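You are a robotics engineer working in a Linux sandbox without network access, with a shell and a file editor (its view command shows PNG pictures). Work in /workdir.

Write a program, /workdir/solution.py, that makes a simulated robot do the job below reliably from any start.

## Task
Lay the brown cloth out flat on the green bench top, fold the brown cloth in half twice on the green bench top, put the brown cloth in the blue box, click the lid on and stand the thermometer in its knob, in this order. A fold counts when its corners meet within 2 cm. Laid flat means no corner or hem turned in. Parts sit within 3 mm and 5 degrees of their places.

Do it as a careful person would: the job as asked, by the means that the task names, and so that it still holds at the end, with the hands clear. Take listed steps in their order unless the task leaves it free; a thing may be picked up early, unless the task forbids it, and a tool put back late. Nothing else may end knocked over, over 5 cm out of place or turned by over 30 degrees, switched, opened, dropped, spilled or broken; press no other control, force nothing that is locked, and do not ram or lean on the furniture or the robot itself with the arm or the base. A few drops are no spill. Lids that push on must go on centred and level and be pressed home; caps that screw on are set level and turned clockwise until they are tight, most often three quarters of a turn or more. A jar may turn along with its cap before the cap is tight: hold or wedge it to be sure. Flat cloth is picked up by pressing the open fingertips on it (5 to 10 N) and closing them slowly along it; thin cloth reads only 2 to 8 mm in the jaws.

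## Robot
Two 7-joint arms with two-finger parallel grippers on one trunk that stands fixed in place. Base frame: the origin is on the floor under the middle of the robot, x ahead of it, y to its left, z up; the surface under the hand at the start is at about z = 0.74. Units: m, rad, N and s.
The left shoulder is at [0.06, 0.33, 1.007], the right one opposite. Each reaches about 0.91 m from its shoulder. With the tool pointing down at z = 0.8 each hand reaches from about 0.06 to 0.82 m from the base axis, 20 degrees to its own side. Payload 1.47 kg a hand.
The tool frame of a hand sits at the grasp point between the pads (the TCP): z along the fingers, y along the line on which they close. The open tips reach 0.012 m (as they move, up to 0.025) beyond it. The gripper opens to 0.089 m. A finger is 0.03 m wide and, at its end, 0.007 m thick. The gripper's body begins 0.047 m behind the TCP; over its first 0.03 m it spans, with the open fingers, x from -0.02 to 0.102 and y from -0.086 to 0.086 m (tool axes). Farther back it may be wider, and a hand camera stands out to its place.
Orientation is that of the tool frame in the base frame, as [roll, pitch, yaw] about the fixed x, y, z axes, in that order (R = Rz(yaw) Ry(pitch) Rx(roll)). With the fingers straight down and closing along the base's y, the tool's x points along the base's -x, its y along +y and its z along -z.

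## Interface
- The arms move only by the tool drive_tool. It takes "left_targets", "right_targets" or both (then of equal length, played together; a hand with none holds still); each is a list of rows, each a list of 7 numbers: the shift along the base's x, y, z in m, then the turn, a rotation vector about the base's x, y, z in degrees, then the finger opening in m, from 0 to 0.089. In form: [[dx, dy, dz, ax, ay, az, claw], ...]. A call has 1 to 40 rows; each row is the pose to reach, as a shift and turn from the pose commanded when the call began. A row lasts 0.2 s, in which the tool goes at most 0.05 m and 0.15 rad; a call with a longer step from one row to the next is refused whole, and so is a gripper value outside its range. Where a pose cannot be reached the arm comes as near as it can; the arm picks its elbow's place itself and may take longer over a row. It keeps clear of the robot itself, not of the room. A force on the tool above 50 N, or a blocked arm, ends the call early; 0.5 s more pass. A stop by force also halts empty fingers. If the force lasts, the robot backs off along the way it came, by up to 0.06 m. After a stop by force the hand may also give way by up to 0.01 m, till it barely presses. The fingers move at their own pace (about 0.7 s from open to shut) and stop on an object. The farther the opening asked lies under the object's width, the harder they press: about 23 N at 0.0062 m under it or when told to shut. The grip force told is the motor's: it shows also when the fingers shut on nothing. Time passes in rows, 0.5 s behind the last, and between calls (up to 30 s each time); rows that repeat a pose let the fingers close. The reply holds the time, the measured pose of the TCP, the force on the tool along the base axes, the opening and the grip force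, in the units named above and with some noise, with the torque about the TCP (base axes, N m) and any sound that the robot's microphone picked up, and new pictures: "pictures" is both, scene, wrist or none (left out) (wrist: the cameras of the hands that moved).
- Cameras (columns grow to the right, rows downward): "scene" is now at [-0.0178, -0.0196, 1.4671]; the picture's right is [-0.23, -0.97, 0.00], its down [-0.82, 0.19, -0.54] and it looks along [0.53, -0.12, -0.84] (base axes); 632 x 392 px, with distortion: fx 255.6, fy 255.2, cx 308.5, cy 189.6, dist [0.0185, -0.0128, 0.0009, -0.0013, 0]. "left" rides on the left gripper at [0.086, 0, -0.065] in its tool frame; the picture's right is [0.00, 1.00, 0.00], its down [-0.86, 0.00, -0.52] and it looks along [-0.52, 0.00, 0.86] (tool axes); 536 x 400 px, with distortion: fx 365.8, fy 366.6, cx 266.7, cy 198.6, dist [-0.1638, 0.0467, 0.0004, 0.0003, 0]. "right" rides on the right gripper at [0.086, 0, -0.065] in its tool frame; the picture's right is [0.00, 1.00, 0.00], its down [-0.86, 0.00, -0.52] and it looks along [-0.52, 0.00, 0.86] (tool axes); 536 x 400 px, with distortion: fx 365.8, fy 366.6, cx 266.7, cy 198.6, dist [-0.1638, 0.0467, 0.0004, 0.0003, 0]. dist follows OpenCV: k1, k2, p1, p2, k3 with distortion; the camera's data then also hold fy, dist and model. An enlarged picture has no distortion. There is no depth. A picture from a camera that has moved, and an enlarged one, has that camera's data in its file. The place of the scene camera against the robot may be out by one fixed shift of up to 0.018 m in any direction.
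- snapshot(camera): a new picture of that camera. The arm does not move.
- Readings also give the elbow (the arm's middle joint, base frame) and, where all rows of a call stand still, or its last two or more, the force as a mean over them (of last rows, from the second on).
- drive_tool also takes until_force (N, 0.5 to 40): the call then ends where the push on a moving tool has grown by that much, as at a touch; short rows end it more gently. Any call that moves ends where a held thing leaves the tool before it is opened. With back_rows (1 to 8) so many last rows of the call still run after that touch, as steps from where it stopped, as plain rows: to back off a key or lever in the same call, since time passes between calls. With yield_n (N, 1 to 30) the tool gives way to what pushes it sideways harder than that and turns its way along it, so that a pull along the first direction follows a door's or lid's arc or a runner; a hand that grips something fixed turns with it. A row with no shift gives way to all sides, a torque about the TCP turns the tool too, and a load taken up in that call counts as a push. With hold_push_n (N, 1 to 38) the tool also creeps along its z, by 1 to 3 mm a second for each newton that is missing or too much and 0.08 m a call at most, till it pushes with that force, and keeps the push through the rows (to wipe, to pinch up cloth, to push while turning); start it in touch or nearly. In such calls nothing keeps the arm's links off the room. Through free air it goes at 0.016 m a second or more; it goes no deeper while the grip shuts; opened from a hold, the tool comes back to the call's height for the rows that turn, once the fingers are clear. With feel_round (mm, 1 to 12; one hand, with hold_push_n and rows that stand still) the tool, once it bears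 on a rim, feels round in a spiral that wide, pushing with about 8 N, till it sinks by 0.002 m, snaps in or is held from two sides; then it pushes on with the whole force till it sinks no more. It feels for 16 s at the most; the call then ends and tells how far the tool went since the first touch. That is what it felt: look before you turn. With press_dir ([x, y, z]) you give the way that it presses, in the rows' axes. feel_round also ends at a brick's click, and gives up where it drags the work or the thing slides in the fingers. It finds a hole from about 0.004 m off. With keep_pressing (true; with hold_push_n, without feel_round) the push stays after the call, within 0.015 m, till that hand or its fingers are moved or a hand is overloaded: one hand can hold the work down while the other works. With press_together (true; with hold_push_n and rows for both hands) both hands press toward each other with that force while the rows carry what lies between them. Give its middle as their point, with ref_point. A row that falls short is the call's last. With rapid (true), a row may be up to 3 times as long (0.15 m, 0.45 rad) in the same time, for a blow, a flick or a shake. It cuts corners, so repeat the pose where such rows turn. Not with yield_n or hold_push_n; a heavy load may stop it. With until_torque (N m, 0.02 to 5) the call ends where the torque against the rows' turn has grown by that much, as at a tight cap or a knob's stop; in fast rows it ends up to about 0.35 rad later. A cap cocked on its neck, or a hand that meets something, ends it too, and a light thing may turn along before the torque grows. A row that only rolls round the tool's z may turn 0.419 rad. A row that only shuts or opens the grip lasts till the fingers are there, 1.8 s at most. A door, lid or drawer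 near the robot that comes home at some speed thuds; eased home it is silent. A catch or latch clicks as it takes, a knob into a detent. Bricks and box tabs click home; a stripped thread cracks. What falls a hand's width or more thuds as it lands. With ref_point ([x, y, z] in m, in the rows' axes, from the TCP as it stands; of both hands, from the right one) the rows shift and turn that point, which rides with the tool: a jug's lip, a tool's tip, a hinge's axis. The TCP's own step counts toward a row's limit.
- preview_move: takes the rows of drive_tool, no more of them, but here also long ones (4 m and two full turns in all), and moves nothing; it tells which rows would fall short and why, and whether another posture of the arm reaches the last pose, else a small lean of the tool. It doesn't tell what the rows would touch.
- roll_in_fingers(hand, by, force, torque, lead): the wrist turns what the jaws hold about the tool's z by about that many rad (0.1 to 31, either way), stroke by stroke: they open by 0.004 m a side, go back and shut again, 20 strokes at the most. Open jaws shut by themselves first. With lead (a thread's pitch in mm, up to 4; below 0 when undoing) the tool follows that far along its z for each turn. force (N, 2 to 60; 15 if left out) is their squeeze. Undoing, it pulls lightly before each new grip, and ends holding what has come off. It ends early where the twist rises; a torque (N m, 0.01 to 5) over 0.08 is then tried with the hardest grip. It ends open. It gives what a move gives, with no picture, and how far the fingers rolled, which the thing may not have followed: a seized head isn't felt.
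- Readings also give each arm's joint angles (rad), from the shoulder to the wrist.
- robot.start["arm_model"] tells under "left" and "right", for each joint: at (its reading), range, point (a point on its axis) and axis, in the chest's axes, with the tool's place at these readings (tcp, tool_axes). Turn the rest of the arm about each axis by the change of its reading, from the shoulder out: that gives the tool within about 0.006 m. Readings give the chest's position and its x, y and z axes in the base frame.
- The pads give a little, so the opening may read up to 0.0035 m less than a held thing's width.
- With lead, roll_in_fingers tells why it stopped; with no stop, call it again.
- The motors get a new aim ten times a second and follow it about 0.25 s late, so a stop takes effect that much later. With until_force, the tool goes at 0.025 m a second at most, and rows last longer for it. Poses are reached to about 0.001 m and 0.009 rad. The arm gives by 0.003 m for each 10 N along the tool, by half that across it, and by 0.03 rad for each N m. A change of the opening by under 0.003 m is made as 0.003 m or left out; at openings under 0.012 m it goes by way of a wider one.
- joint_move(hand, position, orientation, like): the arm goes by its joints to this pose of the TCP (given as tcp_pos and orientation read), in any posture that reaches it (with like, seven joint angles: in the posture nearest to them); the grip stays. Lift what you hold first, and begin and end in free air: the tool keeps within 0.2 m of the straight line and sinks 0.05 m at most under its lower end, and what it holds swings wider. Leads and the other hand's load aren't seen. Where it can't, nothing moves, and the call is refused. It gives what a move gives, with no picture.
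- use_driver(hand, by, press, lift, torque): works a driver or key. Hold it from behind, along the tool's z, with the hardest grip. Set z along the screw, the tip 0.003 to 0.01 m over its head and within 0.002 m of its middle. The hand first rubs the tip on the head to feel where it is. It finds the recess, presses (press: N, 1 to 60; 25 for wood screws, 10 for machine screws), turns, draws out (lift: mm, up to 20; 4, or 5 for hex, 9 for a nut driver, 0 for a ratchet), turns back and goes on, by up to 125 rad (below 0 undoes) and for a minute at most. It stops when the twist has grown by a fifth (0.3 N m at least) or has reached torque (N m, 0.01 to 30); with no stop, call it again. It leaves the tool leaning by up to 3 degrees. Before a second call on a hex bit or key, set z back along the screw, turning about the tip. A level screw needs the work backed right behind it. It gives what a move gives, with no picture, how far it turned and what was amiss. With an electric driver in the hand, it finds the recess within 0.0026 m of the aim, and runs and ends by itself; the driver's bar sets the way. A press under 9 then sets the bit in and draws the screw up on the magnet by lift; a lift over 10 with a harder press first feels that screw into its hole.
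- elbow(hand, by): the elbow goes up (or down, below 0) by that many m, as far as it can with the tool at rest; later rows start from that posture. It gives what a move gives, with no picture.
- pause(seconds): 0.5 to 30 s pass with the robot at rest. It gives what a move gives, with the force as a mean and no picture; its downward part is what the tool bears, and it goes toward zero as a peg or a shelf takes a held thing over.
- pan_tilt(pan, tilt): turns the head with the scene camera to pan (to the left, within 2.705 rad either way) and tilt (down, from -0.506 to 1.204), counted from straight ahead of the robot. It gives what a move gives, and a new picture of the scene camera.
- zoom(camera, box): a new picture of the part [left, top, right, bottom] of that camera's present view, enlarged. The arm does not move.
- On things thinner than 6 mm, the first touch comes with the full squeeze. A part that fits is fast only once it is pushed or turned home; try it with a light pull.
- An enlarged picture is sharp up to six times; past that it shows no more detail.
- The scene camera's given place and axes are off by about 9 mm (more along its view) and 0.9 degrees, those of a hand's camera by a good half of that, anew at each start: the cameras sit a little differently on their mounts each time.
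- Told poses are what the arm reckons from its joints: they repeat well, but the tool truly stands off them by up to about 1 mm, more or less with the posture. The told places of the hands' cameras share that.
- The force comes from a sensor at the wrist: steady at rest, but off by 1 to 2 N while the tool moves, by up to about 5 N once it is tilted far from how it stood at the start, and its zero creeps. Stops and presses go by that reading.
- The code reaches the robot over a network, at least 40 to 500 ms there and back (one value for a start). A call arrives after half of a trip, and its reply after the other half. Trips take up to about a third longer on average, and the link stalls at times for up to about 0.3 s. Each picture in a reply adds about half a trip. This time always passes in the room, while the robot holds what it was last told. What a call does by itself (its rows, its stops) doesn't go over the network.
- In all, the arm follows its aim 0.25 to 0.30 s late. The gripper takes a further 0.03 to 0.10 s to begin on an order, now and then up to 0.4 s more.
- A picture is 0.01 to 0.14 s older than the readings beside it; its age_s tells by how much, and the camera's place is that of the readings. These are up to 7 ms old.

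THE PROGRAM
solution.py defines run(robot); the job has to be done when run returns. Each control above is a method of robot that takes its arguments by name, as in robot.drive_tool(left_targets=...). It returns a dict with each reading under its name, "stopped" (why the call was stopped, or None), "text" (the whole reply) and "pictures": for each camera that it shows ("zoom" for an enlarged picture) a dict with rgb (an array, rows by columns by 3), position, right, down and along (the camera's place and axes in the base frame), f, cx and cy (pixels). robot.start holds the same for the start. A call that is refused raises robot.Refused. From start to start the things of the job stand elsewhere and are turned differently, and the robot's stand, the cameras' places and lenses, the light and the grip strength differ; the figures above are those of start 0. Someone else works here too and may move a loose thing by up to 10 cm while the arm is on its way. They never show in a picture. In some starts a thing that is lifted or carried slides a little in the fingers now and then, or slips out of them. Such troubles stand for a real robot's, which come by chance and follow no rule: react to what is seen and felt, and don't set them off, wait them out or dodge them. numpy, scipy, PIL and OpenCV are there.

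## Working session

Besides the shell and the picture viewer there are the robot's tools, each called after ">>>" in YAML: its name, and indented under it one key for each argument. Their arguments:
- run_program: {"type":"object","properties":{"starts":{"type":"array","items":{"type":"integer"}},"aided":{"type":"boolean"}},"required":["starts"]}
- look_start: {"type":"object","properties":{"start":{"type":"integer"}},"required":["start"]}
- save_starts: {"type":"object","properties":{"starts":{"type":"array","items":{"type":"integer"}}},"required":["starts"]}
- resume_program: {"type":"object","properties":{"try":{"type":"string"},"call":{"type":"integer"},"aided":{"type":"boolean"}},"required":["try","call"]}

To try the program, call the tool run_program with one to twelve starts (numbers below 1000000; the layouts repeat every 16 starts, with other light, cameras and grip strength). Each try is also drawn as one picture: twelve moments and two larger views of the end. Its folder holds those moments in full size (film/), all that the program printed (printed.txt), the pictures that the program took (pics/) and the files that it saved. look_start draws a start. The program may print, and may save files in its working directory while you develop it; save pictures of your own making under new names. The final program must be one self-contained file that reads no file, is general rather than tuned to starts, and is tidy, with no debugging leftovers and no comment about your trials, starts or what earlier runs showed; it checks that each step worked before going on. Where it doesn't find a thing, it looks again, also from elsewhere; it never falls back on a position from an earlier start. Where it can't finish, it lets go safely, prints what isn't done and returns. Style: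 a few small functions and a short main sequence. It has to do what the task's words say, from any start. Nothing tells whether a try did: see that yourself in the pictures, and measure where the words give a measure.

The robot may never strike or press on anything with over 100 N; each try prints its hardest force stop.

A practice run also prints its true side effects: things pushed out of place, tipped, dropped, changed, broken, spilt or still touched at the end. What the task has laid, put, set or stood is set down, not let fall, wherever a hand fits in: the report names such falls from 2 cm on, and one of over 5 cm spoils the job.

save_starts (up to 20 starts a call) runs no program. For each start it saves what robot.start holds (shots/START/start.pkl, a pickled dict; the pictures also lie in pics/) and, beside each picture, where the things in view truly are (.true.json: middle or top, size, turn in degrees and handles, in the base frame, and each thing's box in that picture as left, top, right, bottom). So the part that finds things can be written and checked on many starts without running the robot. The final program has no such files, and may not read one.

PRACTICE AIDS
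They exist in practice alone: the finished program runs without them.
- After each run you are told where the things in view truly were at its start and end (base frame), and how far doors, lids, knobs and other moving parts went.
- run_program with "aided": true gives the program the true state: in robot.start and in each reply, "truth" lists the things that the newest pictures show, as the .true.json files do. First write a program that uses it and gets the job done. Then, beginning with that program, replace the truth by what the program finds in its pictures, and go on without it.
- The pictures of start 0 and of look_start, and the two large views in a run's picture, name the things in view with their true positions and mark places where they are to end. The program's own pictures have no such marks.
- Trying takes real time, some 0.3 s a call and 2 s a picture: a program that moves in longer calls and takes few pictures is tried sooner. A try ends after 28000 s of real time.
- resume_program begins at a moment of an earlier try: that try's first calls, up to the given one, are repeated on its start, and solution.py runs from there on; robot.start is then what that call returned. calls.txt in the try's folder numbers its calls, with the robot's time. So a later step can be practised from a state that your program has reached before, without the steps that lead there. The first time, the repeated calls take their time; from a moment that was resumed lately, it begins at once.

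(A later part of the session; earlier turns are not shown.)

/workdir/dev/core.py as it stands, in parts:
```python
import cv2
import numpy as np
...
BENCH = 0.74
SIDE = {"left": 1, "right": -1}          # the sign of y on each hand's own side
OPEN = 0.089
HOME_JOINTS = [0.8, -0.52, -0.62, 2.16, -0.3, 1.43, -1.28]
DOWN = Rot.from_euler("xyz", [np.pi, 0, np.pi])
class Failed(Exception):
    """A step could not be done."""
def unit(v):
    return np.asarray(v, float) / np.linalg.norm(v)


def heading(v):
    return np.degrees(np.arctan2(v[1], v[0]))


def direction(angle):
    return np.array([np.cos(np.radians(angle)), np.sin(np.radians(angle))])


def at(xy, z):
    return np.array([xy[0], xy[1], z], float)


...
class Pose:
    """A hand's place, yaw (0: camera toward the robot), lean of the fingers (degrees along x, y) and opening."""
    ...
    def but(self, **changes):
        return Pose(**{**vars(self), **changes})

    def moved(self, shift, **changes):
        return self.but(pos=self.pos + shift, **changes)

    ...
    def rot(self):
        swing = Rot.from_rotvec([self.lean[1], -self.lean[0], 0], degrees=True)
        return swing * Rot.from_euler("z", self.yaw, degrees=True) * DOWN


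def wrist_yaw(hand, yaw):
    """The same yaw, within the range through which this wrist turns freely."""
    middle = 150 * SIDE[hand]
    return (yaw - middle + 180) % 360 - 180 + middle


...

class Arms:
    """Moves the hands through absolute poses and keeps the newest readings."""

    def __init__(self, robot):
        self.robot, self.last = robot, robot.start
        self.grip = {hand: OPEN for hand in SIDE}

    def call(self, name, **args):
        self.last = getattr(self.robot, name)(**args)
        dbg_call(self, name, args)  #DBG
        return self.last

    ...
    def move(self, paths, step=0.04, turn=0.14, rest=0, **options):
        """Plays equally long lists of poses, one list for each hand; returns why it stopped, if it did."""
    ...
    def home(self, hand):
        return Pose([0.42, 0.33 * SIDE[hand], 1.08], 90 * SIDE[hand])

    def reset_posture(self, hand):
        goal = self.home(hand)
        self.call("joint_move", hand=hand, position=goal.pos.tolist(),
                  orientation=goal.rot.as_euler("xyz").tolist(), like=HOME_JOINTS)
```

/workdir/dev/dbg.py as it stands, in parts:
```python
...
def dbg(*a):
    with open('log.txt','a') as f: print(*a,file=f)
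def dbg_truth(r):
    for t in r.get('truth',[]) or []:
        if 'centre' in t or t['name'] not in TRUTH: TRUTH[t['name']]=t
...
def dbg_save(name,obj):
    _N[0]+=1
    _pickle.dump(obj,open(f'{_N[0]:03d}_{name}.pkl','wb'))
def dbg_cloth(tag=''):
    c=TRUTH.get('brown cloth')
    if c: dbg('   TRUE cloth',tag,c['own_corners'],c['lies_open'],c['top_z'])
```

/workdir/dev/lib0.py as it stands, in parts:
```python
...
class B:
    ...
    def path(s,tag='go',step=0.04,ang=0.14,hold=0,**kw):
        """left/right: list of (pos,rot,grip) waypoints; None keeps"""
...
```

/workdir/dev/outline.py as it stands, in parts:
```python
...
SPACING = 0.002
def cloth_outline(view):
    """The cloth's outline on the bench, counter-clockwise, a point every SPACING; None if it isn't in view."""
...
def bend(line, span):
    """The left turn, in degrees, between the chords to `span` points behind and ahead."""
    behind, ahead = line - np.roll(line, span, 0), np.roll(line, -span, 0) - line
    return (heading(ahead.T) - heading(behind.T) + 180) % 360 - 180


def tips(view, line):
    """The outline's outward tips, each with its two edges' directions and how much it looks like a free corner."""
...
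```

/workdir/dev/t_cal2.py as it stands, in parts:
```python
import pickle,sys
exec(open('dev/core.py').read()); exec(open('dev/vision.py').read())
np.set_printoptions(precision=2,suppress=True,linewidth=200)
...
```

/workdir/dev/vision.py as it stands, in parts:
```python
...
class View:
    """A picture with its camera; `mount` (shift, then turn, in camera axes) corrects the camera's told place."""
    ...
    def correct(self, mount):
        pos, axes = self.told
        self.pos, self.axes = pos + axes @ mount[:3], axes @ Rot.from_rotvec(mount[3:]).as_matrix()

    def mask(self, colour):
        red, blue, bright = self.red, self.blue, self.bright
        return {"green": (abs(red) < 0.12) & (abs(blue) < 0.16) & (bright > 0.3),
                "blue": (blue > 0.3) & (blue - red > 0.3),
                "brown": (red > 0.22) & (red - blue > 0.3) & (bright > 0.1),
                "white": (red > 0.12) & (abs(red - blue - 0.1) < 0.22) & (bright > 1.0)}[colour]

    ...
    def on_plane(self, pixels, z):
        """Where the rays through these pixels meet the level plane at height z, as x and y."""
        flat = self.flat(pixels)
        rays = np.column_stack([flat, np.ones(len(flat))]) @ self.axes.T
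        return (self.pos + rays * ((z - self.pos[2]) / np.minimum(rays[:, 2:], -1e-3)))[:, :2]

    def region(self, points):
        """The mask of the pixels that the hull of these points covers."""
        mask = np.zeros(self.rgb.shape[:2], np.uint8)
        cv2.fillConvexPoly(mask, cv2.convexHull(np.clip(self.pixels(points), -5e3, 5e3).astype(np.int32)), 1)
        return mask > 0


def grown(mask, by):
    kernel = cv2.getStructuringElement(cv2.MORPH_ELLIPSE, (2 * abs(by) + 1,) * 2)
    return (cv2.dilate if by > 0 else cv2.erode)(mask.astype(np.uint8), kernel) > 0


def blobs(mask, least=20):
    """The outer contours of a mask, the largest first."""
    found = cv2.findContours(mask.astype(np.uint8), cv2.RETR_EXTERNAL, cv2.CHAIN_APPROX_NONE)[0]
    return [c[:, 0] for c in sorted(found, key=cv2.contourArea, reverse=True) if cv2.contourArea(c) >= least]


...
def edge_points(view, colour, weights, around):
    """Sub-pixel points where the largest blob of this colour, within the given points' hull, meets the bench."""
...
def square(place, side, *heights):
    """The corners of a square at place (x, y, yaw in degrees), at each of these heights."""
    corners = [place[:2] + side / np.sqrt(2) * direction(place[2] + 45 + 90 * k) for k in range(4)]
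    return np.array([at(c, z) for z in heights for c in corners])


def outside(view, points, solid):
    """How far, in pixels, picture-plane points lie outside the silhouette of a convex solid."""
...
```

View /workdir/pics/a.png

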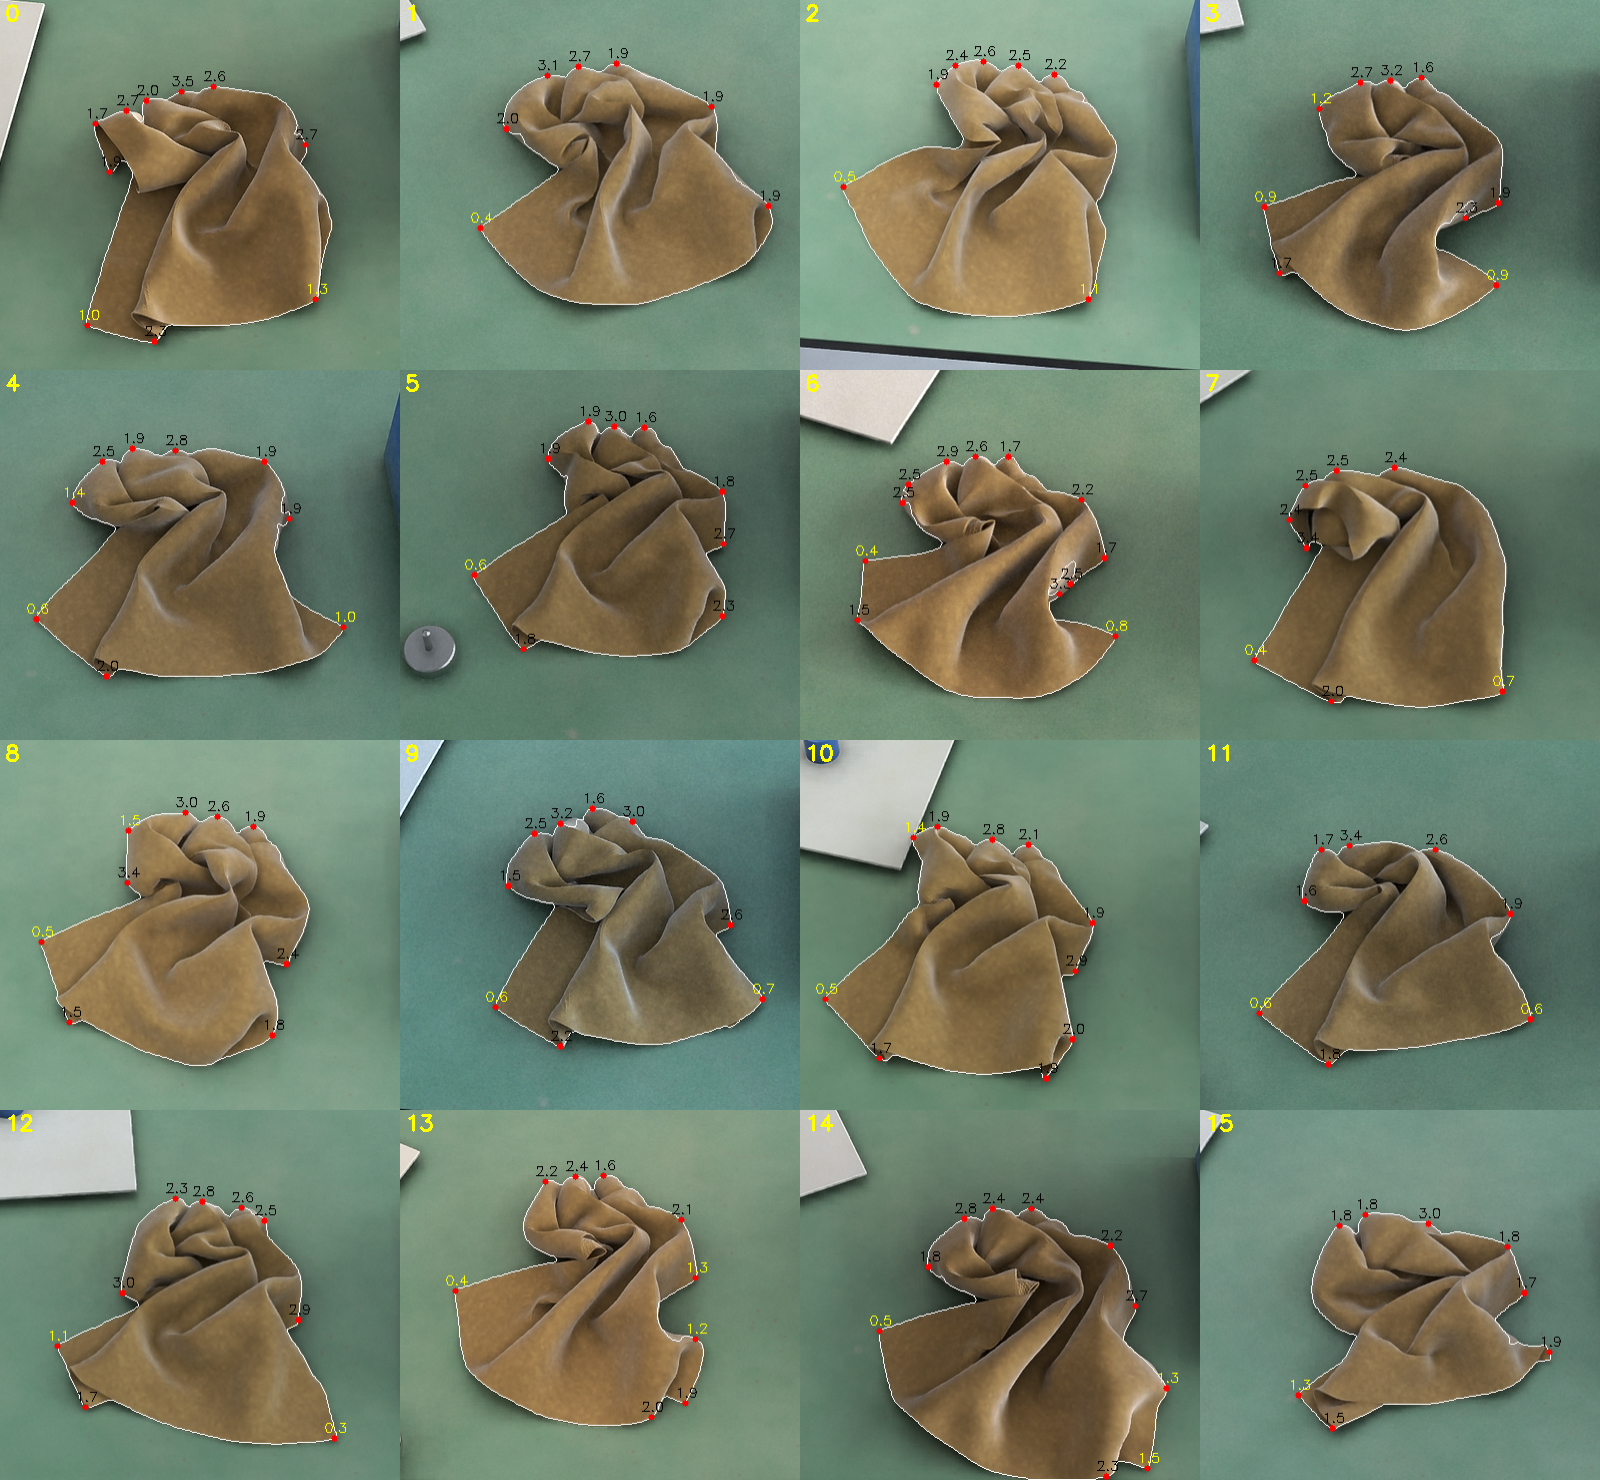

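```bash
cd /workdir; python3 - <<'EOF'
s=open('dev/core.py').read()
s=s.replace("self.last = getattr(self.robot, name)(**args)","self.last = {**self.last, **getattr(self.robot, name)(**args)}")
s=s.replace("return Pose([0.42, 0.33 * SIDE[hand], 1.08], 90 * SIDE[hand])","return Pose([0.35, 0.44 * SIDE[hand], 1.1], 90 * SIDE[hand])")
s=s.replace("HOME_JOINTS = [0.8, -0.52, -0.62, 2.16, -0.3, 1.43, -1.28]","HOME_JOINTS = [0.5, -0.9, -0.7, 2.3, -0.5, 1.65, -1.6]")
s=s.replace('''        self.grip = {hand: OPEN for hand in SIDE}
''','''        self.grip = {hand: OPEN for hand in SIDE}
        self.mounts = {camera: np.zeros(6) for camera in ("left", "right", "scene")}
''')
s=s.replace("class Arms:\n    \"\"\"Moves the hands through absolute poses and keeps the newest readings.\"\"\"","class Rig:\n    \"\"\"Moves the hands through absolute poses, takes pictures and keeps the newest readings.\"\"\"")
s=s.rstrip()+'''

    def look(self, camera):
        return View(self.call("snapshot", camera=camera)["pictures"][camera], camera, self.mounts[camera])

    def zoom(self, view, points):
        """An enlarged picture of the part of a present view that shows these points."""
        pixels, size = view.pixels(points), view.rgb.shape[1::-1]
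        low, high = np.clip(pixels.min(0), 0, np.subtract(size, 40)), np.clip(pixels.max(0), 40, size)
        picture = self.call("zoom", camera=view.camera, box=[int(v) for v in (*low, *high)])["pictures"]["zoom"]
        return View(picture, view.camera, self.mounts[view.camera])

    def park(self):
        """Raises both hands and takes them out of the scene camera's view."""
        now = {h: self.pose(h) for h in SIDE}
        self.move({h: [p.but(pos=at(p.pos, max(p.pos[2], 0.93))), self.home(h)] for h, p in now.items()}, step=0.048)

'''
open('dev/core.py','w').write(s)
EOF
cat > dev/survey.py <<'EOF'

# ------------------------------------------------------------------ finding the things

BOX_SIDE, BOX_RIM, BOX_FILL = 0.222, 0.102, 0.058
LID_SIDE, LID_PLATE, LID_HEIGHT = 0.23, (0.008, 0.012), 0.04
SOLIDS = {"box": (BOX_SIDE, BENCH, BENCH + BOX_RIM), "lid": (LID_SIDE, BENCH + LID_PLATE[0], BENCH + LID_PLATE[1])}
COLOURS = {"box": ("blue", (0, -1, 1)), "lid": ("white", (1, 0, 0))}


def solid(name, place, margin=0.0):
    side, *heights = SOLIDS[name]
    return square(place, side + 2 * margin, *heights)


def edges_of(view, name, place, margin=0.04):
    return edge_points(view, *COLOURS[name], solid(name, place, margin))


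def robust_fit(residuals, start, scale):
    for loss, width in (("soft_l1", 5.0), ("cauchy", 0.5)):
        start = least_squares(residuals, start, loss=loss, f_scale=width, x_scale=scale, max_nfev=40).x
    return start


def fit_place(name, sightings, guess):
    """The x, y and yaw at which the thing's silhouette fits these (view, edge points) best, and the misfit."""
    residuals = lambda place: np.concatenate([outside(v, points, solid(name, place)) for v, points in sightings])
    fits = [robust_fit(residuals, np.r_[guess[:2], guess[2] + turn], [0.01, 0.01, 5]) for turn in (0, 45)]
    best = min(fits, key=lambda place: np.abs(residuals(place)).mean())
    return best, np.median(np.abs(residuals(best)))


def bench_outline(view):
    found = blobs(grown(view.mask("green"), -1), 2000)
    if not found:
        raise Failed("the bench is not in view")
    outline = view.on_plane(found[0], BENCH)
    return cv2.boxPoints(cv2.minAreaRect(np.float32(outline))).astype(float)


def spot(view, name, bench):
    """The rough middle of the box (the largest blue thing) or of the lid (a small blue thing on white)."""
    above = view.region([at(p, BENCH) for p in bench])
    for contour in blobs(grown(view.mask("blue") & above, 1), 15):
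        z = BENCH + (0.06 if name == "box" else 0.026)
        middle, radius = cv2.minEnclosingCircle(np.float32(view.on_plane(contour, z)))
        if name == "box" and radius > 0.1:
            return np.r_[middle, 0]
        around = view.region(square(np.r_[middle, 0], 0.15, BENCH))
        if name == "lid" and radius < 0.05 and view.mask("white")[around].mean() > 0.45:
            return np.r_[middle, 0]
    raise Failed("the %s is not in view" % name)


def locate(rig, world, name, scene=None):
    """Finds the box or the lid in an enlarged scene picture; gives its place and the sighting."""
    scene = scene or rig.look("scene")
    guess = spot(scene, name, world.bench)
    view = rig.zoom(scene, solid(name, guess, 0.07))
    sighting = view, edges_of(view, name, guess, 0.08)
    return fit_place(name, [sighting], guess)[0], sighting


def eye_pose(hand, target, distance, yaw, lean=(0, 0)):
    """The pose whose camera sees the target from that distance, above the fingers in the picture."""
    pose = Pose([0, 0, 0], yaw, lean)
    camera = target - distance * pose.rot.apply([-np.sin(0.40), 0, np.cos(0.40)])
    return pose.but(pos=camera - pose.rot.apply([0.086, 0, -0.065]))


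def reach_lean(hand, point, spare=0.0):
    """How far the fingers must point away from the shoulder to reach a point."""
    away = point[:2] - [0.06, 0.33 * SIDE[hand]]
    upright = 0.69 - 2.0 * max(point[2] - 0.9, 0) ** 2
    return unit(away) * np.clip((np.linalg.norm(away) + spare - upright) / 0.0038, 0, 45)


def calibrate(rig, places, sightings):
    """Fits the three cameras' mounts together with the places of box and lid; gives the worst view's misfit."""
    cameras, names = list(rig.mounts), list(places)
    spread = np.concatenate([[0.012] * 6 if c == "scene" else [0.004] * 3 + [0.006] * 3 for c in cameras])

    def misfits(x):
        for name, view, points in sightings:
            view.correct(x[:18].reshape(3, 6)[cameras.index(view.camera)])
            yield outside(view, points, solid(name, x[18:].reshape(2, 3)[names.index(name)]))

    x = robust_fit(lambda x: np.concatenate([*misfits(x), x[:18] / spread]),
                   np.concatenate([np.zeros(18), *places.values()]), np.r_[spread, [0.005, 0.005, 1] * 2])
    rig.mounts = dict(zip(cameras, x[:18].reshape(3, 6)))
    places.update(zip(names, x[18:].reshape(2, 3)))
    return max(np.median(np.abs(m)) for m in misfits(x))


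def survey(rig):
    """Finds bench, box and lid, and calibrates the cameras on them."""
    scene = rig.look("scene")
    world = SimpleNamespace(bench=bench_outline(scene))
    places, sightings = {}, []
    for name in SOLIDS:
        places[name], sighting = locate(rig, world, name, scene)
        sightings.append((name, *sighting))
    watched = {"left": ("lid", 0.34), "right": ("box", 0.34)}
    for yaw in (180, 90, 0):
        poses = {}
        for hand, (name, distance) in watched.items():
            target = at(places[name], SOLIDS[name][2])
            lean = reach_lean(hand, at(target, 1.05), 0.03) * 0.7
            poses[hand] = eye_pose(hand, target, distance, yaw * SIDE[hand], lean)
        rig.move(poses, rest=2, pictures="wrist")
        for hand, (name, _) in watched.items():
            view = View(rig.last["pictures"][hand], hand)
            sightings.append((name, view, edges_of(view, name, places[name], 0.05)))
    misfit = calibrate(rig, places, sightings)
    dbg("calibrated", misfit, places, rig.mounts)  #DBG
    if misfit > 1.0:
        raise Failed("the pictures of box and lid do not agree")
    scene.correct(rig.mounts["scene"])
    world.bench, world.box, world.lid = bench_outline(scene), places["box"], places["lid"]
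    return world

EOF
cat > dev/cloth.py <<'EOF'

# ------------------------------------------------------------------ handling the cloth

CLOTH = 0.30
TIP = 0.025            # how far nearly shut fingertips reach beyond the TCP
JAW = 0.04             # the opening with which cloth is pinched


def see_cloth(rig, world):
    """An enlarged scene picture of the cloth, and its outline."""
    scene = rig.look("scene")
    found = blobs(scene.mask("brown") & grown(scene.region([at(p, BENCH) for p in world.bench]), 8), 100)
    if not found:
        raise Failed("the cloth is not in view")
    points = scene.on_plane(found[0], BENCH)
    view = rig.zoom(scene, [at(p, BENCH) for d in range(0, 360, 90) for p in points + 0.025 * direction(d)])
    line = cloth_outline(view)
    dbg_cloth(); dbg_save("cloth", (view, line, TRUTH.get("brown cloth")))  #DBG
    return view, line


def footprint(pose):
    """The hand and its camera, seen from above, as points round their outline."""
    half = 0.048 + pose.grip / 2
    shape = [(-0.04, -0.03), (-0.02, -half), (0.02, -half), (0.112, -0.025), (0.112, 0.025), (0.02, half),
             (-0.02, half), (-0.04, 0.03)]
    return pose.rot.apply([(x, y, -0.07) for x, y in shape])[:, :2] + pose.pos[:2]


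def gap(a, b):
    """The distance between two convex outlines; below zero where they overlap."""
    ways = np.array([direction(d) for d in range(0, 360, 5)]).T
    return ((a @ ways).min(0) - (b @ ways).max(0)).max()


def pinch_poses(world, wanted):
    """Poses for pinching at {hand: (point, closing direction)}, turned no more than clearance needs, and a cost."""
    box = square(world.box, BOX_SIDE, 0)[:, :2]
    options = []
    for hand, (point, closing) in wanted.items():
        options.append([])
        for off in (0, 20, -20, 40, -40, 60, -60, 90):
            for flip in (90, -90):
                pose = Pose(at(point, BENCH + TIP), wrist_yaw(hand, heading(closing) + flip + off), grip=JAW)
                awkward = abs(pose.yaw - 120 * SIDE[hand])
                cost = abs(off) / 30 + awkward / 600 + 200 * max(0, 0.012 - gap(footprint(pose), box))
                if abs(pose.yaw - 150 * SIDE[hand]) < 165:
                    options[-1].append((cost, pose))

    def total(choice):
        near = gap(footprint(choice[0][1]), footprint(choice[1][1])) if len(choice) > 1 else 1
        return sum(cost for cost, _ in choice) + 200 * max(0, 0.015 - near)

    best = min(itertools.product(*options), key=total)
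    return {hand: pose for hand, (_, pose) in zip(wanted, best)}, total(best)


def pinch(rig, poses):
    """Presses the open fingertips on the cloth and closes them along it."""
    rig.move({h: [p.but(pos=at(p.pos, 0.93)), p.moved([0, 0, 0.03])] for h, p in poses.items()})
    rig.move({h: p.moved([0, 0, 0.004]) for h, p in poses.items()}, step=0.012)
    closing = [1, 1, 1, 1, 0.86, 0.72, 0.58, 0.44, 0.3, 0.15, 0, 0, 0]
    rig.call("drive_tool", hold_push_n=7,
             **{h + "_targets": [[0, 0, 0, 0, 0, 0, p.grip * k] for k in closing] for h, p in poses.items()})
    rig.grip.update({h: 0.0 for h in poses})


def hem_grips(view, line, world):
    """The two tips of the outline that most likely are the ends of one hem, as pinch poses."""
    found, wiggle = tips(view, line), np.abs(bend(line, 4)) / 4
    choices = []
    for a, b in itertools.permutations(found, 2):
        between = np.arange(a.index, a.index + (b.index - a.index) % len(line)) % len(line)
        apart, length = np.linalg.norm(a.pos - b.pos), len(between) * SPACING
        if apart > 0.14 and length < 0.45:
            cost = a.doubt + b.doubt + abs(length - 0.28) * 8 + wiggle[between[8:-8]].sum() / 400
            cost += 0.5 * (1 - abs(a.pos[1] - b.pos[1]) / apart)
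            choices.append((cost, a, b))
    _, a, b = min(choices, key=lambda c: c[0])
    dbg("hem", [(round(c, 2), p.pos, q.pos) for c, p, q in sorted(choices, key=lambda c: c[0])[:3]])  #DBG
    ends = sorted([(a, a.ahead, a.behind), (b, b.behind, b.ahead)], key=lambda e: -e[0].pos[1])
    wanted, hems = {}, {}
    for hand, (tip, hem, other) in zip(("left", "right"), ends):
        inward = np.array([-hem[1], hem[0]]) * np.sign(hem[0] * other[1] - hem[1] * other[0])
        wanted[hand], hems[hand] = (tip.pos + 0.014 * hem + 0.012 * inward, inward), hem
    return pinch_poses(world, wanted)[0], hems


def hang_and_lay(rig, world, poses, hems, LEAN=30):
    """Lifts the pinched hem, draws it taut and lays the cloth down toward the robot."""
    middle = world.cloth_place
    far, near, top = middle[0] + CLOTH / 2 + 0.05, middle[0] - CLOTH / 2, BENCH + TIP + CLOTH + 0.02
    now = {h: rig.pose(h) for h in SIDE}
    yaws = {}
    for h in SIDE:
        turned = now[h].yaw + (-90 * SIDE[h] - heading(hems[h]) + 180) % 360 - 180
        yaws[h] = SIDE[h] * np.clip(SIDE[h] * turned, -15, 315)
    half = max(np.linalg.norm(now["left"].pos - now["right"].pos) / 2 - 0.01, 0.085)
    held = lambda h, x, z, half, lean: Pose([x, middle[1] + SIDE[h] * half, z], yaws[h], (lean, 0), 0.0)
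    x = (now["left"].pos[0] + now["right"].pos[0]) / 2
    rig.move({h: now[h].moved([0, -0.01 * SIDE[h], 0.1]) for h in SIDE}, step=0.025)
    rig.move({h: held(h, x, 1.0, half, 0).but(yaw=now[h].yaw) for h in SIDE}, step=0.03)
    rig.move({h: held(h, x, 1.0, 0.2, 0).but(yaw=now[h].yaw) for h in SIDE}, step=0.01, until_force=3)
    half = (rig.pose("left").pos[1] - rig.pose("right").pos[1]) / 2 - 0.006
    rig.move({h: [held(h, x, 1.02, half, 0).but(yaw=now[h].yaw), held(h, far, top + 0.03, half, LEAN)] for h in SIDE}, step=0.025)
    rig.move({h: held(h, far, top + 0.03, 0.2, LEAN) for h in SIDE}, step=0.01, until_force=3)
    half = (rig.pose("left").pos[1] - rig.pose("right").pos[1]) / 2 - 0.002
    dbg("half", half)  #DBG
    rig.move({h: held(h, far, top + 0.03, half, LEAN) for h in SIDE}, rest=4, pictures="both")
    low = BENCH + TIP * np.cos(np.radians(LEAN)) + 0.012
    rig.move({h: [held(h, far, top - 0.03, half, LEAN), held(h, near + 0.06, low + 0.03, half, LEAN),
                  held(h, near - 0.01, low, half, LEAN)] for h in SIDE}, step=0.02, pictures="both")
    rig.move({h: [held(h, near - 0.01, low, half, LEAN).but(grip=0.02)] for h in SIDE}, rest=1, pictures="wrist")
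    rig.move({h: [held(h, near - 0.04, low + 0.025, half, LEAN).but(grip=0.02),
                  held(h, near - 0.05, 0.93, half, 0).but(grip=0.02)] for h in SIDE}, step=0.02)

EOF
sed -i 's/^import cv2/import itertools\nimport cv2/' dev/core.py
cat > dev/e3.py <<'EOF'
def run(robot):
    rig=Rig(robot); dbg_truth(robot.start)
    for h in SIDE: rig.reset_posture(h)
    world=survey(rig)
    dbg('bench',world.bench)
    world.cloth_place=np.array([world.bench[:,0].min()+0.05+0.15, world.box[1]+0.111+0.07+0.15])
    rig.park()
    for k in range(2):
        view,line=see_cloth(rig,world)
        poses,hems=hem_grips(view,line,world)
        pinch(rig,poses)
        hang_and_lay(rig,world,poses,hems)
        rig.park()
    see_cloth(rig,world)
    _pickle.dump((world,rig.mounts),open('state.pkl','wb'))
    print('real',_time.time()-_T0)
EOF
cat > mk.sh <<'EOF'
#!/bin/bash
cd /workdir; cat dev/core.py dev/dbg.py dev/vision.py dev/outline.py dev/survey.py dev/cloth.py $(ls dev/lid.py dev/thermo.py 2>/dev/null) dev/$1.py > solution.py; python3 -c "import solution"; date
EOF
chmod +x mk.sh; ./mk.sh e3
```

```text
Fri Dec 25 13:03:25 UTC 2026
```

>>> run_program:
  starts: [1,4,7,8]
  aided: true

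```text
start 1: the program crashed; ended at 24 s after 11 calls; force stops 0; side effects: none; picture: runs/006_start1/film.png
truly, at the start (base frame, m): brown cloth middle [0.533, 0.068, 0.755], its own corners [[0.577, 0.116, 0.741], [0.644, 0.084, 0.744], [0.451, -0.044, 0.741], [0.462, 0.175, 0.742]], 37% lying open; green bench top top [0.65, 0.05, 0.74], turned -90.0 degrees; blue box top [0.52, -0.275, 0.798], turned -90.0 degrees; thermometer middle [0.434, 0.282, 0.76], turned -84.0 degrees; white lid middle [0.706, 0.415, 0.76], turned -58.0 degrees; blue box middle [0.52, -0.275, 0.791], turned -90.0 degrees; thermometer stand middle [0.386, 0.375, 0.758], turned -94.0 degrees
truly, at the end (base frame, m): brown cloth middle [0.533, 0.068, 0.755], its own corners [[0.577, 0.116, 0.741], [0.644, 0.084, 0.744], [0.451, -0.044, 0.741], [0.462, 0.175, 0.742]], 37% lying open; green bench top top [0.65, 0.05, 0.74], turned -90.0 degrees; blue box top [0.52, -0.275, 0.798], turned -90.0 degrees; thermometer middle [0.434, 0.282, 0.76], turned -84.0 degrees; white lid middle [0.706, 0.415, 0.76], turned -58.0 degrees; thermometer stand middle [0.386, 0.375, 0.758], turned -94.0 degrees; blue box middle [0.52, -0.275, 0.791], turned -90.0 degrees
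Traceback (most recent call last):
  File "solution.py", line 571, in run
    view,line=see_cloth(rig,world)
              ~~~~~~~~~^^^^^^^^^^^
  File "solution.py", line 464, in see_cloth
    dbg_cloth(); dbg_save("cloth", (view, line, TRUTH.get("brown cloth")))  #DBG
                 ~~~~~~~~^^^^^^^^^^^^^^^^^^^^^^^^^^^^^^^^^^^^^^^^^^^^^^^^^
  File "solution.py", line 170, in dbg_save
    _pickle.dump(obj,open(f'{_N[0]:03d}_{name}.pkl','wb'))
    ~~~~~~~~~~~~^^^^^^^^^^^^^^^^^^^^^^^^^^^^^^^^^^^^^^^^^^
_pickle.PicklingError: Can't pickle <class '<run_path>.View'>: import of module '<run_path>' failed

start 4: the program crashed; ended at 22 s after 11 calls; force stops 0; side effects: none; picture: runs/006_start4/film.png
truly, at the start (base frame, m): brown cloth middle [0.487, -0.034, 0.757], its own corners [[0.529, 0.016, 0.741], [0.589, -0.031, 0.741], [0.406, -0.157, 0.742], [0.424, 0.081, 0.742]], 33% lying open; green bench top top [0.6, 0.0, 0.74], turned -90.0 degrees; blue box top [0.47, -0.325, 0.798], turned -90.0 degrees; thermometer middle [0.302, 0.284, 0.768], turned 79.0 degrees; white lid middle [0.588, 0.375, 0.76], turned 116.0 degrees; thermometer stand middle [0.324, 0.321, 0.758], turned -111.0 degrees; blue box middle [0.47, -0.325, 0.791], turned -90.0 degrees
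truly, at the end (base frame, m): brown cloth middle [0.487, -0.034, 0.757], its own corners [[0.529, 0.016, 0.741], [0.589, -0.031, 0.741], [0.406, -0.157, 0.742], [0.424, 0.081, 0.742]], 33% lying open; green bench top top [0.6, 0.0, 0.74], turned -90.0 degrees; blue box top [0.47, -0.325, 0.798], turned -90.0 degrees; thermometer middle [0.302, 0.284, 0.768], turned 79.0 degrees; white lid middle [0.588, 0.375, 0.76], turned 116.0 degrees; blue box middle [0.47, -0.325, 0.791], turned -90.0 degrees; thermometer stand middle [0.324, 0.321, 0.758], turned -111.0 degrees
Traceback (most recent call last):
  File "solution.py", line 571, in run
    view,line=see_cloth(rig,world)
              ~~~~~~~~~^^^^^^^^^^^
  File "solution.py", line 464, in see_cloth
    dbg_cloth(); dbg_save("cloth", (view, line, TRUTH.get("brown cloth")))  #DBG
                 ~~~~~~~~^^^^^^^^^^^^^^^^^^^^^^^^^^^^^^^^^^^^^^^^^^^^^^^^^
  File "solution.py", line 170, in dbg_save
    _pickle.dump(obj,open(f'{_N[0]:03d}_{name}.pkl','wb'))
    ~~~~~~~~~~~~^^^^^^^^^^^^^^^^^^^^^^^^^^^^^^^^^^^^^^^^^^
_pickle.PicklingError: Can't pickle <class '<run_path>.View'>: import of module '<run_path>' failed

start 7: the program crashed; ended at 26 s after 11 calls; force stops 0; side effects: none; picture: runs/006_start7/film.png
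truly, at the start (base frame, m): brown cloth middle [0.442, 0.07, 0.758], its own corners [[0.457, 0.14, 0.741], [0.532, 0.1, 0.741], [0.34, -0.013, 0.741], [0.354, 0.171, 0.742]], 31% lying open; green bench top top [0.6, 0.05, 0.74], turned -90.0 degrees; blue box top [0.47, -0.275, 0.798], turned -90.0 degrees; thermometer middle [0.291, 0.289, 0.76], turned -15.0 degrees; white lid middle [0.652, 0.374, 0.76], turned 45.0 degrees; blue box middle [0.47, -0.275, 0.791], turned -90.0 degrees; thermometer stand middle [0.341, 0.375, 0.758], turned -81.0 degrees
truly, at the end (base frame, m): brown cloth middle [0.442, 0.07, 0.758], its own corners [[0.457, 0.14, 0.741], [0.532, 0.1, 0.741], [0.34, -0.013, 0.741], [0.354, 0.171, 0.742]], 31% lying open; green bench top top [0.6, 0.05, 0.74], turned -90.0 degrees; blue box top [0.47, -0.275, 0.798], turned -90.0 degrees; thermometer middle [0.291, 0.289, 0.76], turned -15.0 degrees; white lid middle [0.652, 0.374, 0.76], turned 45.0 degrees; thermometer stand middle [0.341, 0.375, 0.758], turned -81.0 degrees; blue box middle [0.47, -0.275, 0.791], turned -90.0 degrees
Traceback (most recent call last):
  File "solution.py", line 571, in run
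    view,line=see_cloth(rig,world)
              ~~~~~~~~~^^^^^^^^^^^
  File "solution.py", line 464, in see_cloth
    dbg_cloth(); dbg_save("cloth", (view, line, TRUTH.get("brown cloth")))  #DBG
                 ~~~~~~~~^^^^^^^^^^^^^^^^^^^^^^^^^^^^^^^^^^^^^^^^^^^^^^^^^
  File "solution.py", line 170, in dbg_save
    _pickle.dump(obj,open(f'{_N[0]:03d}_{name}.pkl','wb'))
    ~~~~~~~~~~~~^^^^^^^^^^^^^^^^^^^^^^^^^^^^^^^^^^^^^^^^^^
_pickle.PicklingError: Can't pickle <class '<run_path>.View'>: import of module '<run_path>' failed

start 8: the program crashed; ended at 24 s after 11 calls; force stops 0; side effects: none; picture: runs/006_start8/film.png
truly, at the start (base frame, m): brown cloth middle [0.397, 0.034, 0.757], its own corners [[0.457, 0.062, 0.741], [0.497, -0.005, 0.743], [0.279, 0.01, 0.741], [0.369, 0.16, 0.742]], 31% lying open; green bench top top [0.55, 0.05, 0.74], turned -90.0 degrees; blue box top [0.42, -0.275, 0.798], turned -90.0 degrees; thermometer middle [0.298, 0.465, 0.76], turned 0.0 degrees; white lid middle [0.584, 0.379, 0.76], turned -17.0 degrees; blue box middle [0.42, -0.275, 0.791], turned -90.0 degrees; thermometer stand middle [0.28, 0.375, 0.758], turned -90.0 degrees
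truly, at the end (base frame, m): brown cloth middle [0.397, 0.034, 0.757], its own corners [[0.457, 0.062, 0.741], [0.497, -0.005, 0.743], [0.279, 0.01, 0.741], [0.369, 0.16, 0.742]], 31% lying open; green bench top top [0.55, 0.05, 0.74], turned -90.0 degrees; blue box top [0.42, -0.275, 0.798], turned -90.0 degrees; thermometer middle [0.298, 0.465, 0.76], turned 0.0 degrees; white lid middle [0.584, 0.379, 0.76], turned -17.0 degrees; thermometer stand middle [0.28, 0.375, 0.758], turned -90.0 degrees; blue box middle [0.42, -0.275, 0.791], turned -90.0 degrees
Traceback (most recent call last):
  File "solution.py", line 571, in run
    view,line=see_cloth(rig,world)
              ~~~~~~~~~^^^^^^^^^^^
  File "solution.py", line 464, in see_cloth
    dbg_cloth(); dbg_save("cloth", (view, line, TRUTH.get("brown cloth")))  #DBG
                 ~~~~~~~~^^^^^^^^^^^^^^^^^^^^^^^^^^^^^^^^^^^^^^^^^^^^^^^^^
  File "solution.py", line 170, in dbg_save
    _pickle.dump(obj,open(f'{_N[0]:03d}_{name}.pkl','wb'))
    ~~~~~~~~~~~~^^^^^^^^^^^^^^^^^^^^^^^^^^^^^^^^^^^^^^^^^^
_pickle.PicklingError: Can't pickle <class '<run_path>.View'>: import of module '<run_path>' failed
```

```bash
cd /workdir; python3 - <<'EOF'
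s=open('dev/dbg.py').read()
s=s.replace("    _pickle.dump(obj,open(","    obj=[dict(rgb=o.rgb,told=o.told,lens=o.lens,dist=o.dist,pos=o.pos,axes=o.axes,camera=o.camera) if type(o).__name__=='View' else o for o in obj]\n    _pickle.dump(obj,open(")
s+='''
def dbg_state(rig,world):
    dbg('STATE',repr({'world':{k:np.asarray(v).tolist() for k,v in vars(world).items()},'mounts':{k:v.tolist() for k,v in rig.mounts.items()}}))
def dbg_resume(robot,S):
    rig=Rig(robot); dbg_truth(robot.start); rig.mounts={k:np.array(v) for k,v in S['mounts'].items()}
    for h in SIDE:
        rig.grip[h]=0.0 if robot.start[h+'_gripper_force']>5 else min(OPEN,robot.start[h+'_grip_width'])
    return rig,SimpleNamespace(**{k:np.array(v) for k,v in S['world'].items()})
'''
open('dev/dbg.py','w').write(s)
s=open('dev/e3.py').read()
s=s.replace("    _pickle.dump((world,rig.mounts),open('state.pkl','wb'))\n","").replace("    rig.park()\n    for k","    dbg_state(rig,world)\n    rig.park()\n    for k")
open('dev/e3.py','w').write(s)
EOF
cat > dev/off.py <<'EOF'
# offline helpers
import pickle,glob,sys,os
for f in ('core','dbg','vision','outline','survey','cloth','lid','thermo'):
    if os.path.exists(f'/workdir/dev/{f}.py'): exec(open(f'/workdir/dev/{f}.py').read())
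dbg=print
def load_view(d):
    p=dict(rgb=d['rgb'],position=d['told'][0],right=d['told'][1][:,0],down=d['told'][1][:,1],along=d['told'][1][:,2],f=d['lens'][0,0],fy=d['lens'][1,1],cx=d['lens'][0,2],cy=d['lens'][1,2],dist=d['dist'])
    v=View(p,d['camera']); v.pos,v.axes=d['pos'],d['axes']; return v
def load(f):
    return [load_view(o) if isinstance(o,dict) and 'told' in o else o for o in pickle.load(open(f,'rb'))]
def tile(T,cols,out='/workdir/pics/a.png',size=None):
    if size: T=[cv2.resize(t,size,interpolation=cv2.INTER_AREA) for t in T]
    while len(T)%cols: T.append(np.zeros_like(T[0]))
    cv2.imwrite(out,np.vstack([np.hstack(T[i:i+cols]) for i in range(0,len(T),cols)])[...,::-1])
def topdown(v,c,half=0.2,n=360,z=0.742):
    g=np.linspace(half,-half,n); X,Y=np.meshgrid(g+c[0],g+c[1],indexing='ij')
    px=v.pixels(np.c_[X.ravel(),Y.ravel(),np.full(n*n,z)]).reshape(n,n,2).astype(np.float32)
    return cv2.remap(v.rgb,px[...,0],px[...,1],cv2.INTER_LINEAR)
EOF
cat > tops.py <<'EOF'
exec(open('/workdir/dev/off.py').read())
cols=int(sys.argv[1]); n=int(sys.argv[2]); T=[]
for d in sys.argv[3:]:
    fs=sorted(glob.glob(d+'/*_cloth.pkl')) if os.path.isdir(d) else [d]
    for f in fs:
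        v,line,tr=load(f); c=(line.min(0)+line.max(0))/2; half=max(0.12,np.ptp(line,axis=0).max()/2+0.02)
        im=topdown(v,c,half,n)
        if tr:
            for P in tr['own_corners']:
                cv2.circle(im,(int((c[1]+half-P[1])/(2*half)*n),int((c[0]+half-P[0])/(2*half)*n)),2,(255,0,0),-1)
        cv2.putText(im,f.split('/')[-2].split('_',1)[1]+' '+f.split('/')[-1][:3]+(' %.2f'%tr['lies_open'] if tr else ''),(3,14),0,0.45,(255,255,0),1); T.append(im)
tile(T,cols)
EOF
./mk.sh e3
```

```text
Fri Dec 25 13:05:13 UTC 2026
```

>>> run_program:
  starts: [1,4,7,8]
  aided: true

```text
start 1: the program ran to its end; ended at 94 s after 42 calls; force stops 0; side effects: none; picture: runs/007_start1/film.png
truly, at the start (base frame, m): brown cloth middle [0.533, 0.068, 0.755], its own corners [[0.577, 0.116, 0.741], [0.644, 0.084, 0.744], [0.451, -0.044, 0.741], [0.462, 0.175, 0.742]], 37% lying open; green bench top top [0.65, 0.05, 0.74], turned -90.0 degrees; blue box top [0.52, -0.275, 0.798], turned -90.0 degrees; thermometer middle [0.434, 0.282, 0.76], turned -84.0 degrees; white lid middle [0.706, 0.415, 0.76], turned -58.0 degrees; blue box middle [0.52, -0.275, 0.791], turned -90.0 degrees; thermometer stand middle [0.386, 0.375, 0.758], turned -94.0 degrees
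truly, at the end (base frame, m): brown cloth middle [0.454, 0.022, 0.743], its own corners [[0.637, 0.158, 0.741], [0.561, -0.128, 0.742], [0.326, -0.068, 0.741], [0.324, 0.198, 0.741]], 85% lying open; green bench top top [0.65, 0.05, 0.74], turned -90.0 degrees; blue box top [0.52, -0.275, 0.798], turned -90.0 degrees; thermometer middle [0.434, 0.282, 0.76], turned -84.0 degrees; white lid middle [0.706, 0.415, 0.76], turned -58.0 degrees; thermometer stand middle [0.386, 0.375, 0.758], turned -94.0 degrees; blue box middle [0.52, -0.275, 0.791], turned -90.0 degrees
real 170.40258383750916

start 4: the program ran to its end; ended at 107 s after 41 calls; force stops 0; side effects: none; picture: runs/007_start4/film.png
truly, at the start (base frame, m): brown cloth middle [0.487, -0.034, 0.757], its own corners [[0.529, 0.016, 0.741], [0.589, -0.031, 0.741], [0.406, -0.157, 0.742], [0.424, 0.081, 0.742]], 33% lying open; green bench top top [0.6, 0.0, 0.74], turned -90.0 degrees; blue box top [0.47, -0.325, 0.798], turned -90.0 degrees; thermometer middle [0.302, 0.284, 0.768], turned 79.0 degrees; white lid middle [0.588, 0.375, 0.76], turned 116.0 degrees; thermometer stand middle [0.324, 0.321, 0.758], turned -111.0 degrees; blue box middle [0.47, -0.325, 0.791], turned -90.0 degrees
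truly, at the end (base frame, m): brown cloth middle [0.486, -0.01, 0.744], its own corners [[0.657, 0.143, 0.741], [0.63, -0.176, 0.743], [0.337, -0.163, 0.741], [0.361, 0.152, 0.741]], 90% lying open; green bench top top [0.6, 0.0, 0.74], turned -90.0 degrees; blue box top [0.47, -0.325, 0.798], turned -90.0 degrees; thermometer middle [0.302, 0.284, 0.768], turned 79.0 degrees; white lid middle [0.588, 0.375, 0.76], turned 116.0 degrees; thermometer stand middle [0.324, 0.321, 0.758], turned -111.0 degrees; blue box middle [0.47, -0.325, 0.791], turned -90.0 degrees
real 158.14635848999023

start 7: the program ran to its end; ended at 115 s after 41 calls; force stops 0; side effects: none; picture: runs/007_start7/film.png
truly, at the start (base frame, m): brown cloth middle [0.442, 0.07, 0.758], its own corners [[0.457, 0.14, 0.741], [0.532, 0.1, 0.741], [0.34, -0.013, 0.741], [0.354, 0.171, 0.742]], 31% lying open; green bench top top [0.6, 0.05, 0.74], turned -90.0 degrees; blue box top [0.47, -0.275, 0.798], turned -90.0 degrees; thermometer middle [0.291, 0.289, 0.76], turned -15.0 degrees; white lid middle [0.652, 0.374, 0.76], turned 45.0 degrees; blue box middle [0.47, -0.275, 0.791], turned -90.0 degrees; thermometer stand middle [0.341, 0.375, 0.758], turned -81.0 degrees
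truly, at the end (base frame, m): brown cloth middle [0.477, -0.094, 0.752], its own corners [[0.548, -0.119, 0.744], [0.499, -0.076, 0.741], [0.596, -0.156, 0.754], [0.321, -0.147, 0.745]], 35% lying open; green bench top top [0.6, 0.05, 0.74], turned -90.0 degrees; blue box top [0.47, -0.275, 0.798], turned -90.0 degrees; thermometer middle [0.291, 0.289, 0.76], turned -15.0 degrees; white lid middle [0.652, 0.355, 0.76], turned 46.0 degrees; thermometer stand middle [0.341, 0.375, 0.758], turned -81.0 degrees; blue box middle [0.47, -0.275, 0.791], turned -90.0 degrees
real 230.63286423683167

start 8: the program ran to its end; ended at 97 s after 41 calls; force stops 0; side effects: cb cloth is still touched; picture: runs/007_start8/film.png
truly, at the start (base frame, m): brown cloth middle [0.397, 0.034, 0.757], its own corners [[0.457, 0.062, 0.741], [0.497, -0.005, 0.743], [0.279, 0.01, 0.741], [0.369, 0.16, 0.742]], 31% lying open; green bench top top [0.55, 0.05, 0.74], turned -90.0 degrees; blue box top [0.42, -0.275, 0.798], turned -90.0 degrees; thermometer middle [0.298, 0.465, 0.76], turned 0.0 degrees; white lid middle [0.584, 0.379, 0.76], turned -17.0 degrees; blue box middle [0.42, -0.275, 0.791], turned -90.0 degrees; thermometer stand middle [0.28, 0.375, 0.758], turned -90.0 degrees
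truly, at the end (base frame, m): brown cloth middle [0.39, 0.036, 0.742], its own corners [[0.264, 0.189, 0.78], [0.231, -0.111, 0.741], [0.55, -0.121, 0.741], [0.539, 0.195, 0.754]], 95% lying open; green bench top top [0.55, 0.05, 0.74], turned -90.0 degrees; blue box top [0.42, -0.275, 0.798], turned -90.0 degrees; thermometer middle [0.298, 0.465, 0.76], turned 0.0 degrees; white lid middle [0.584, 0.379, 0.76], turned -17.0 degrees; thermometer stand middle [0.28, 0.375, 0.758], turned -90.0 degrees; blue box middle [0.42, -0.275, 0.791], turned -90.0 degrees
real 201.25516653060913
```

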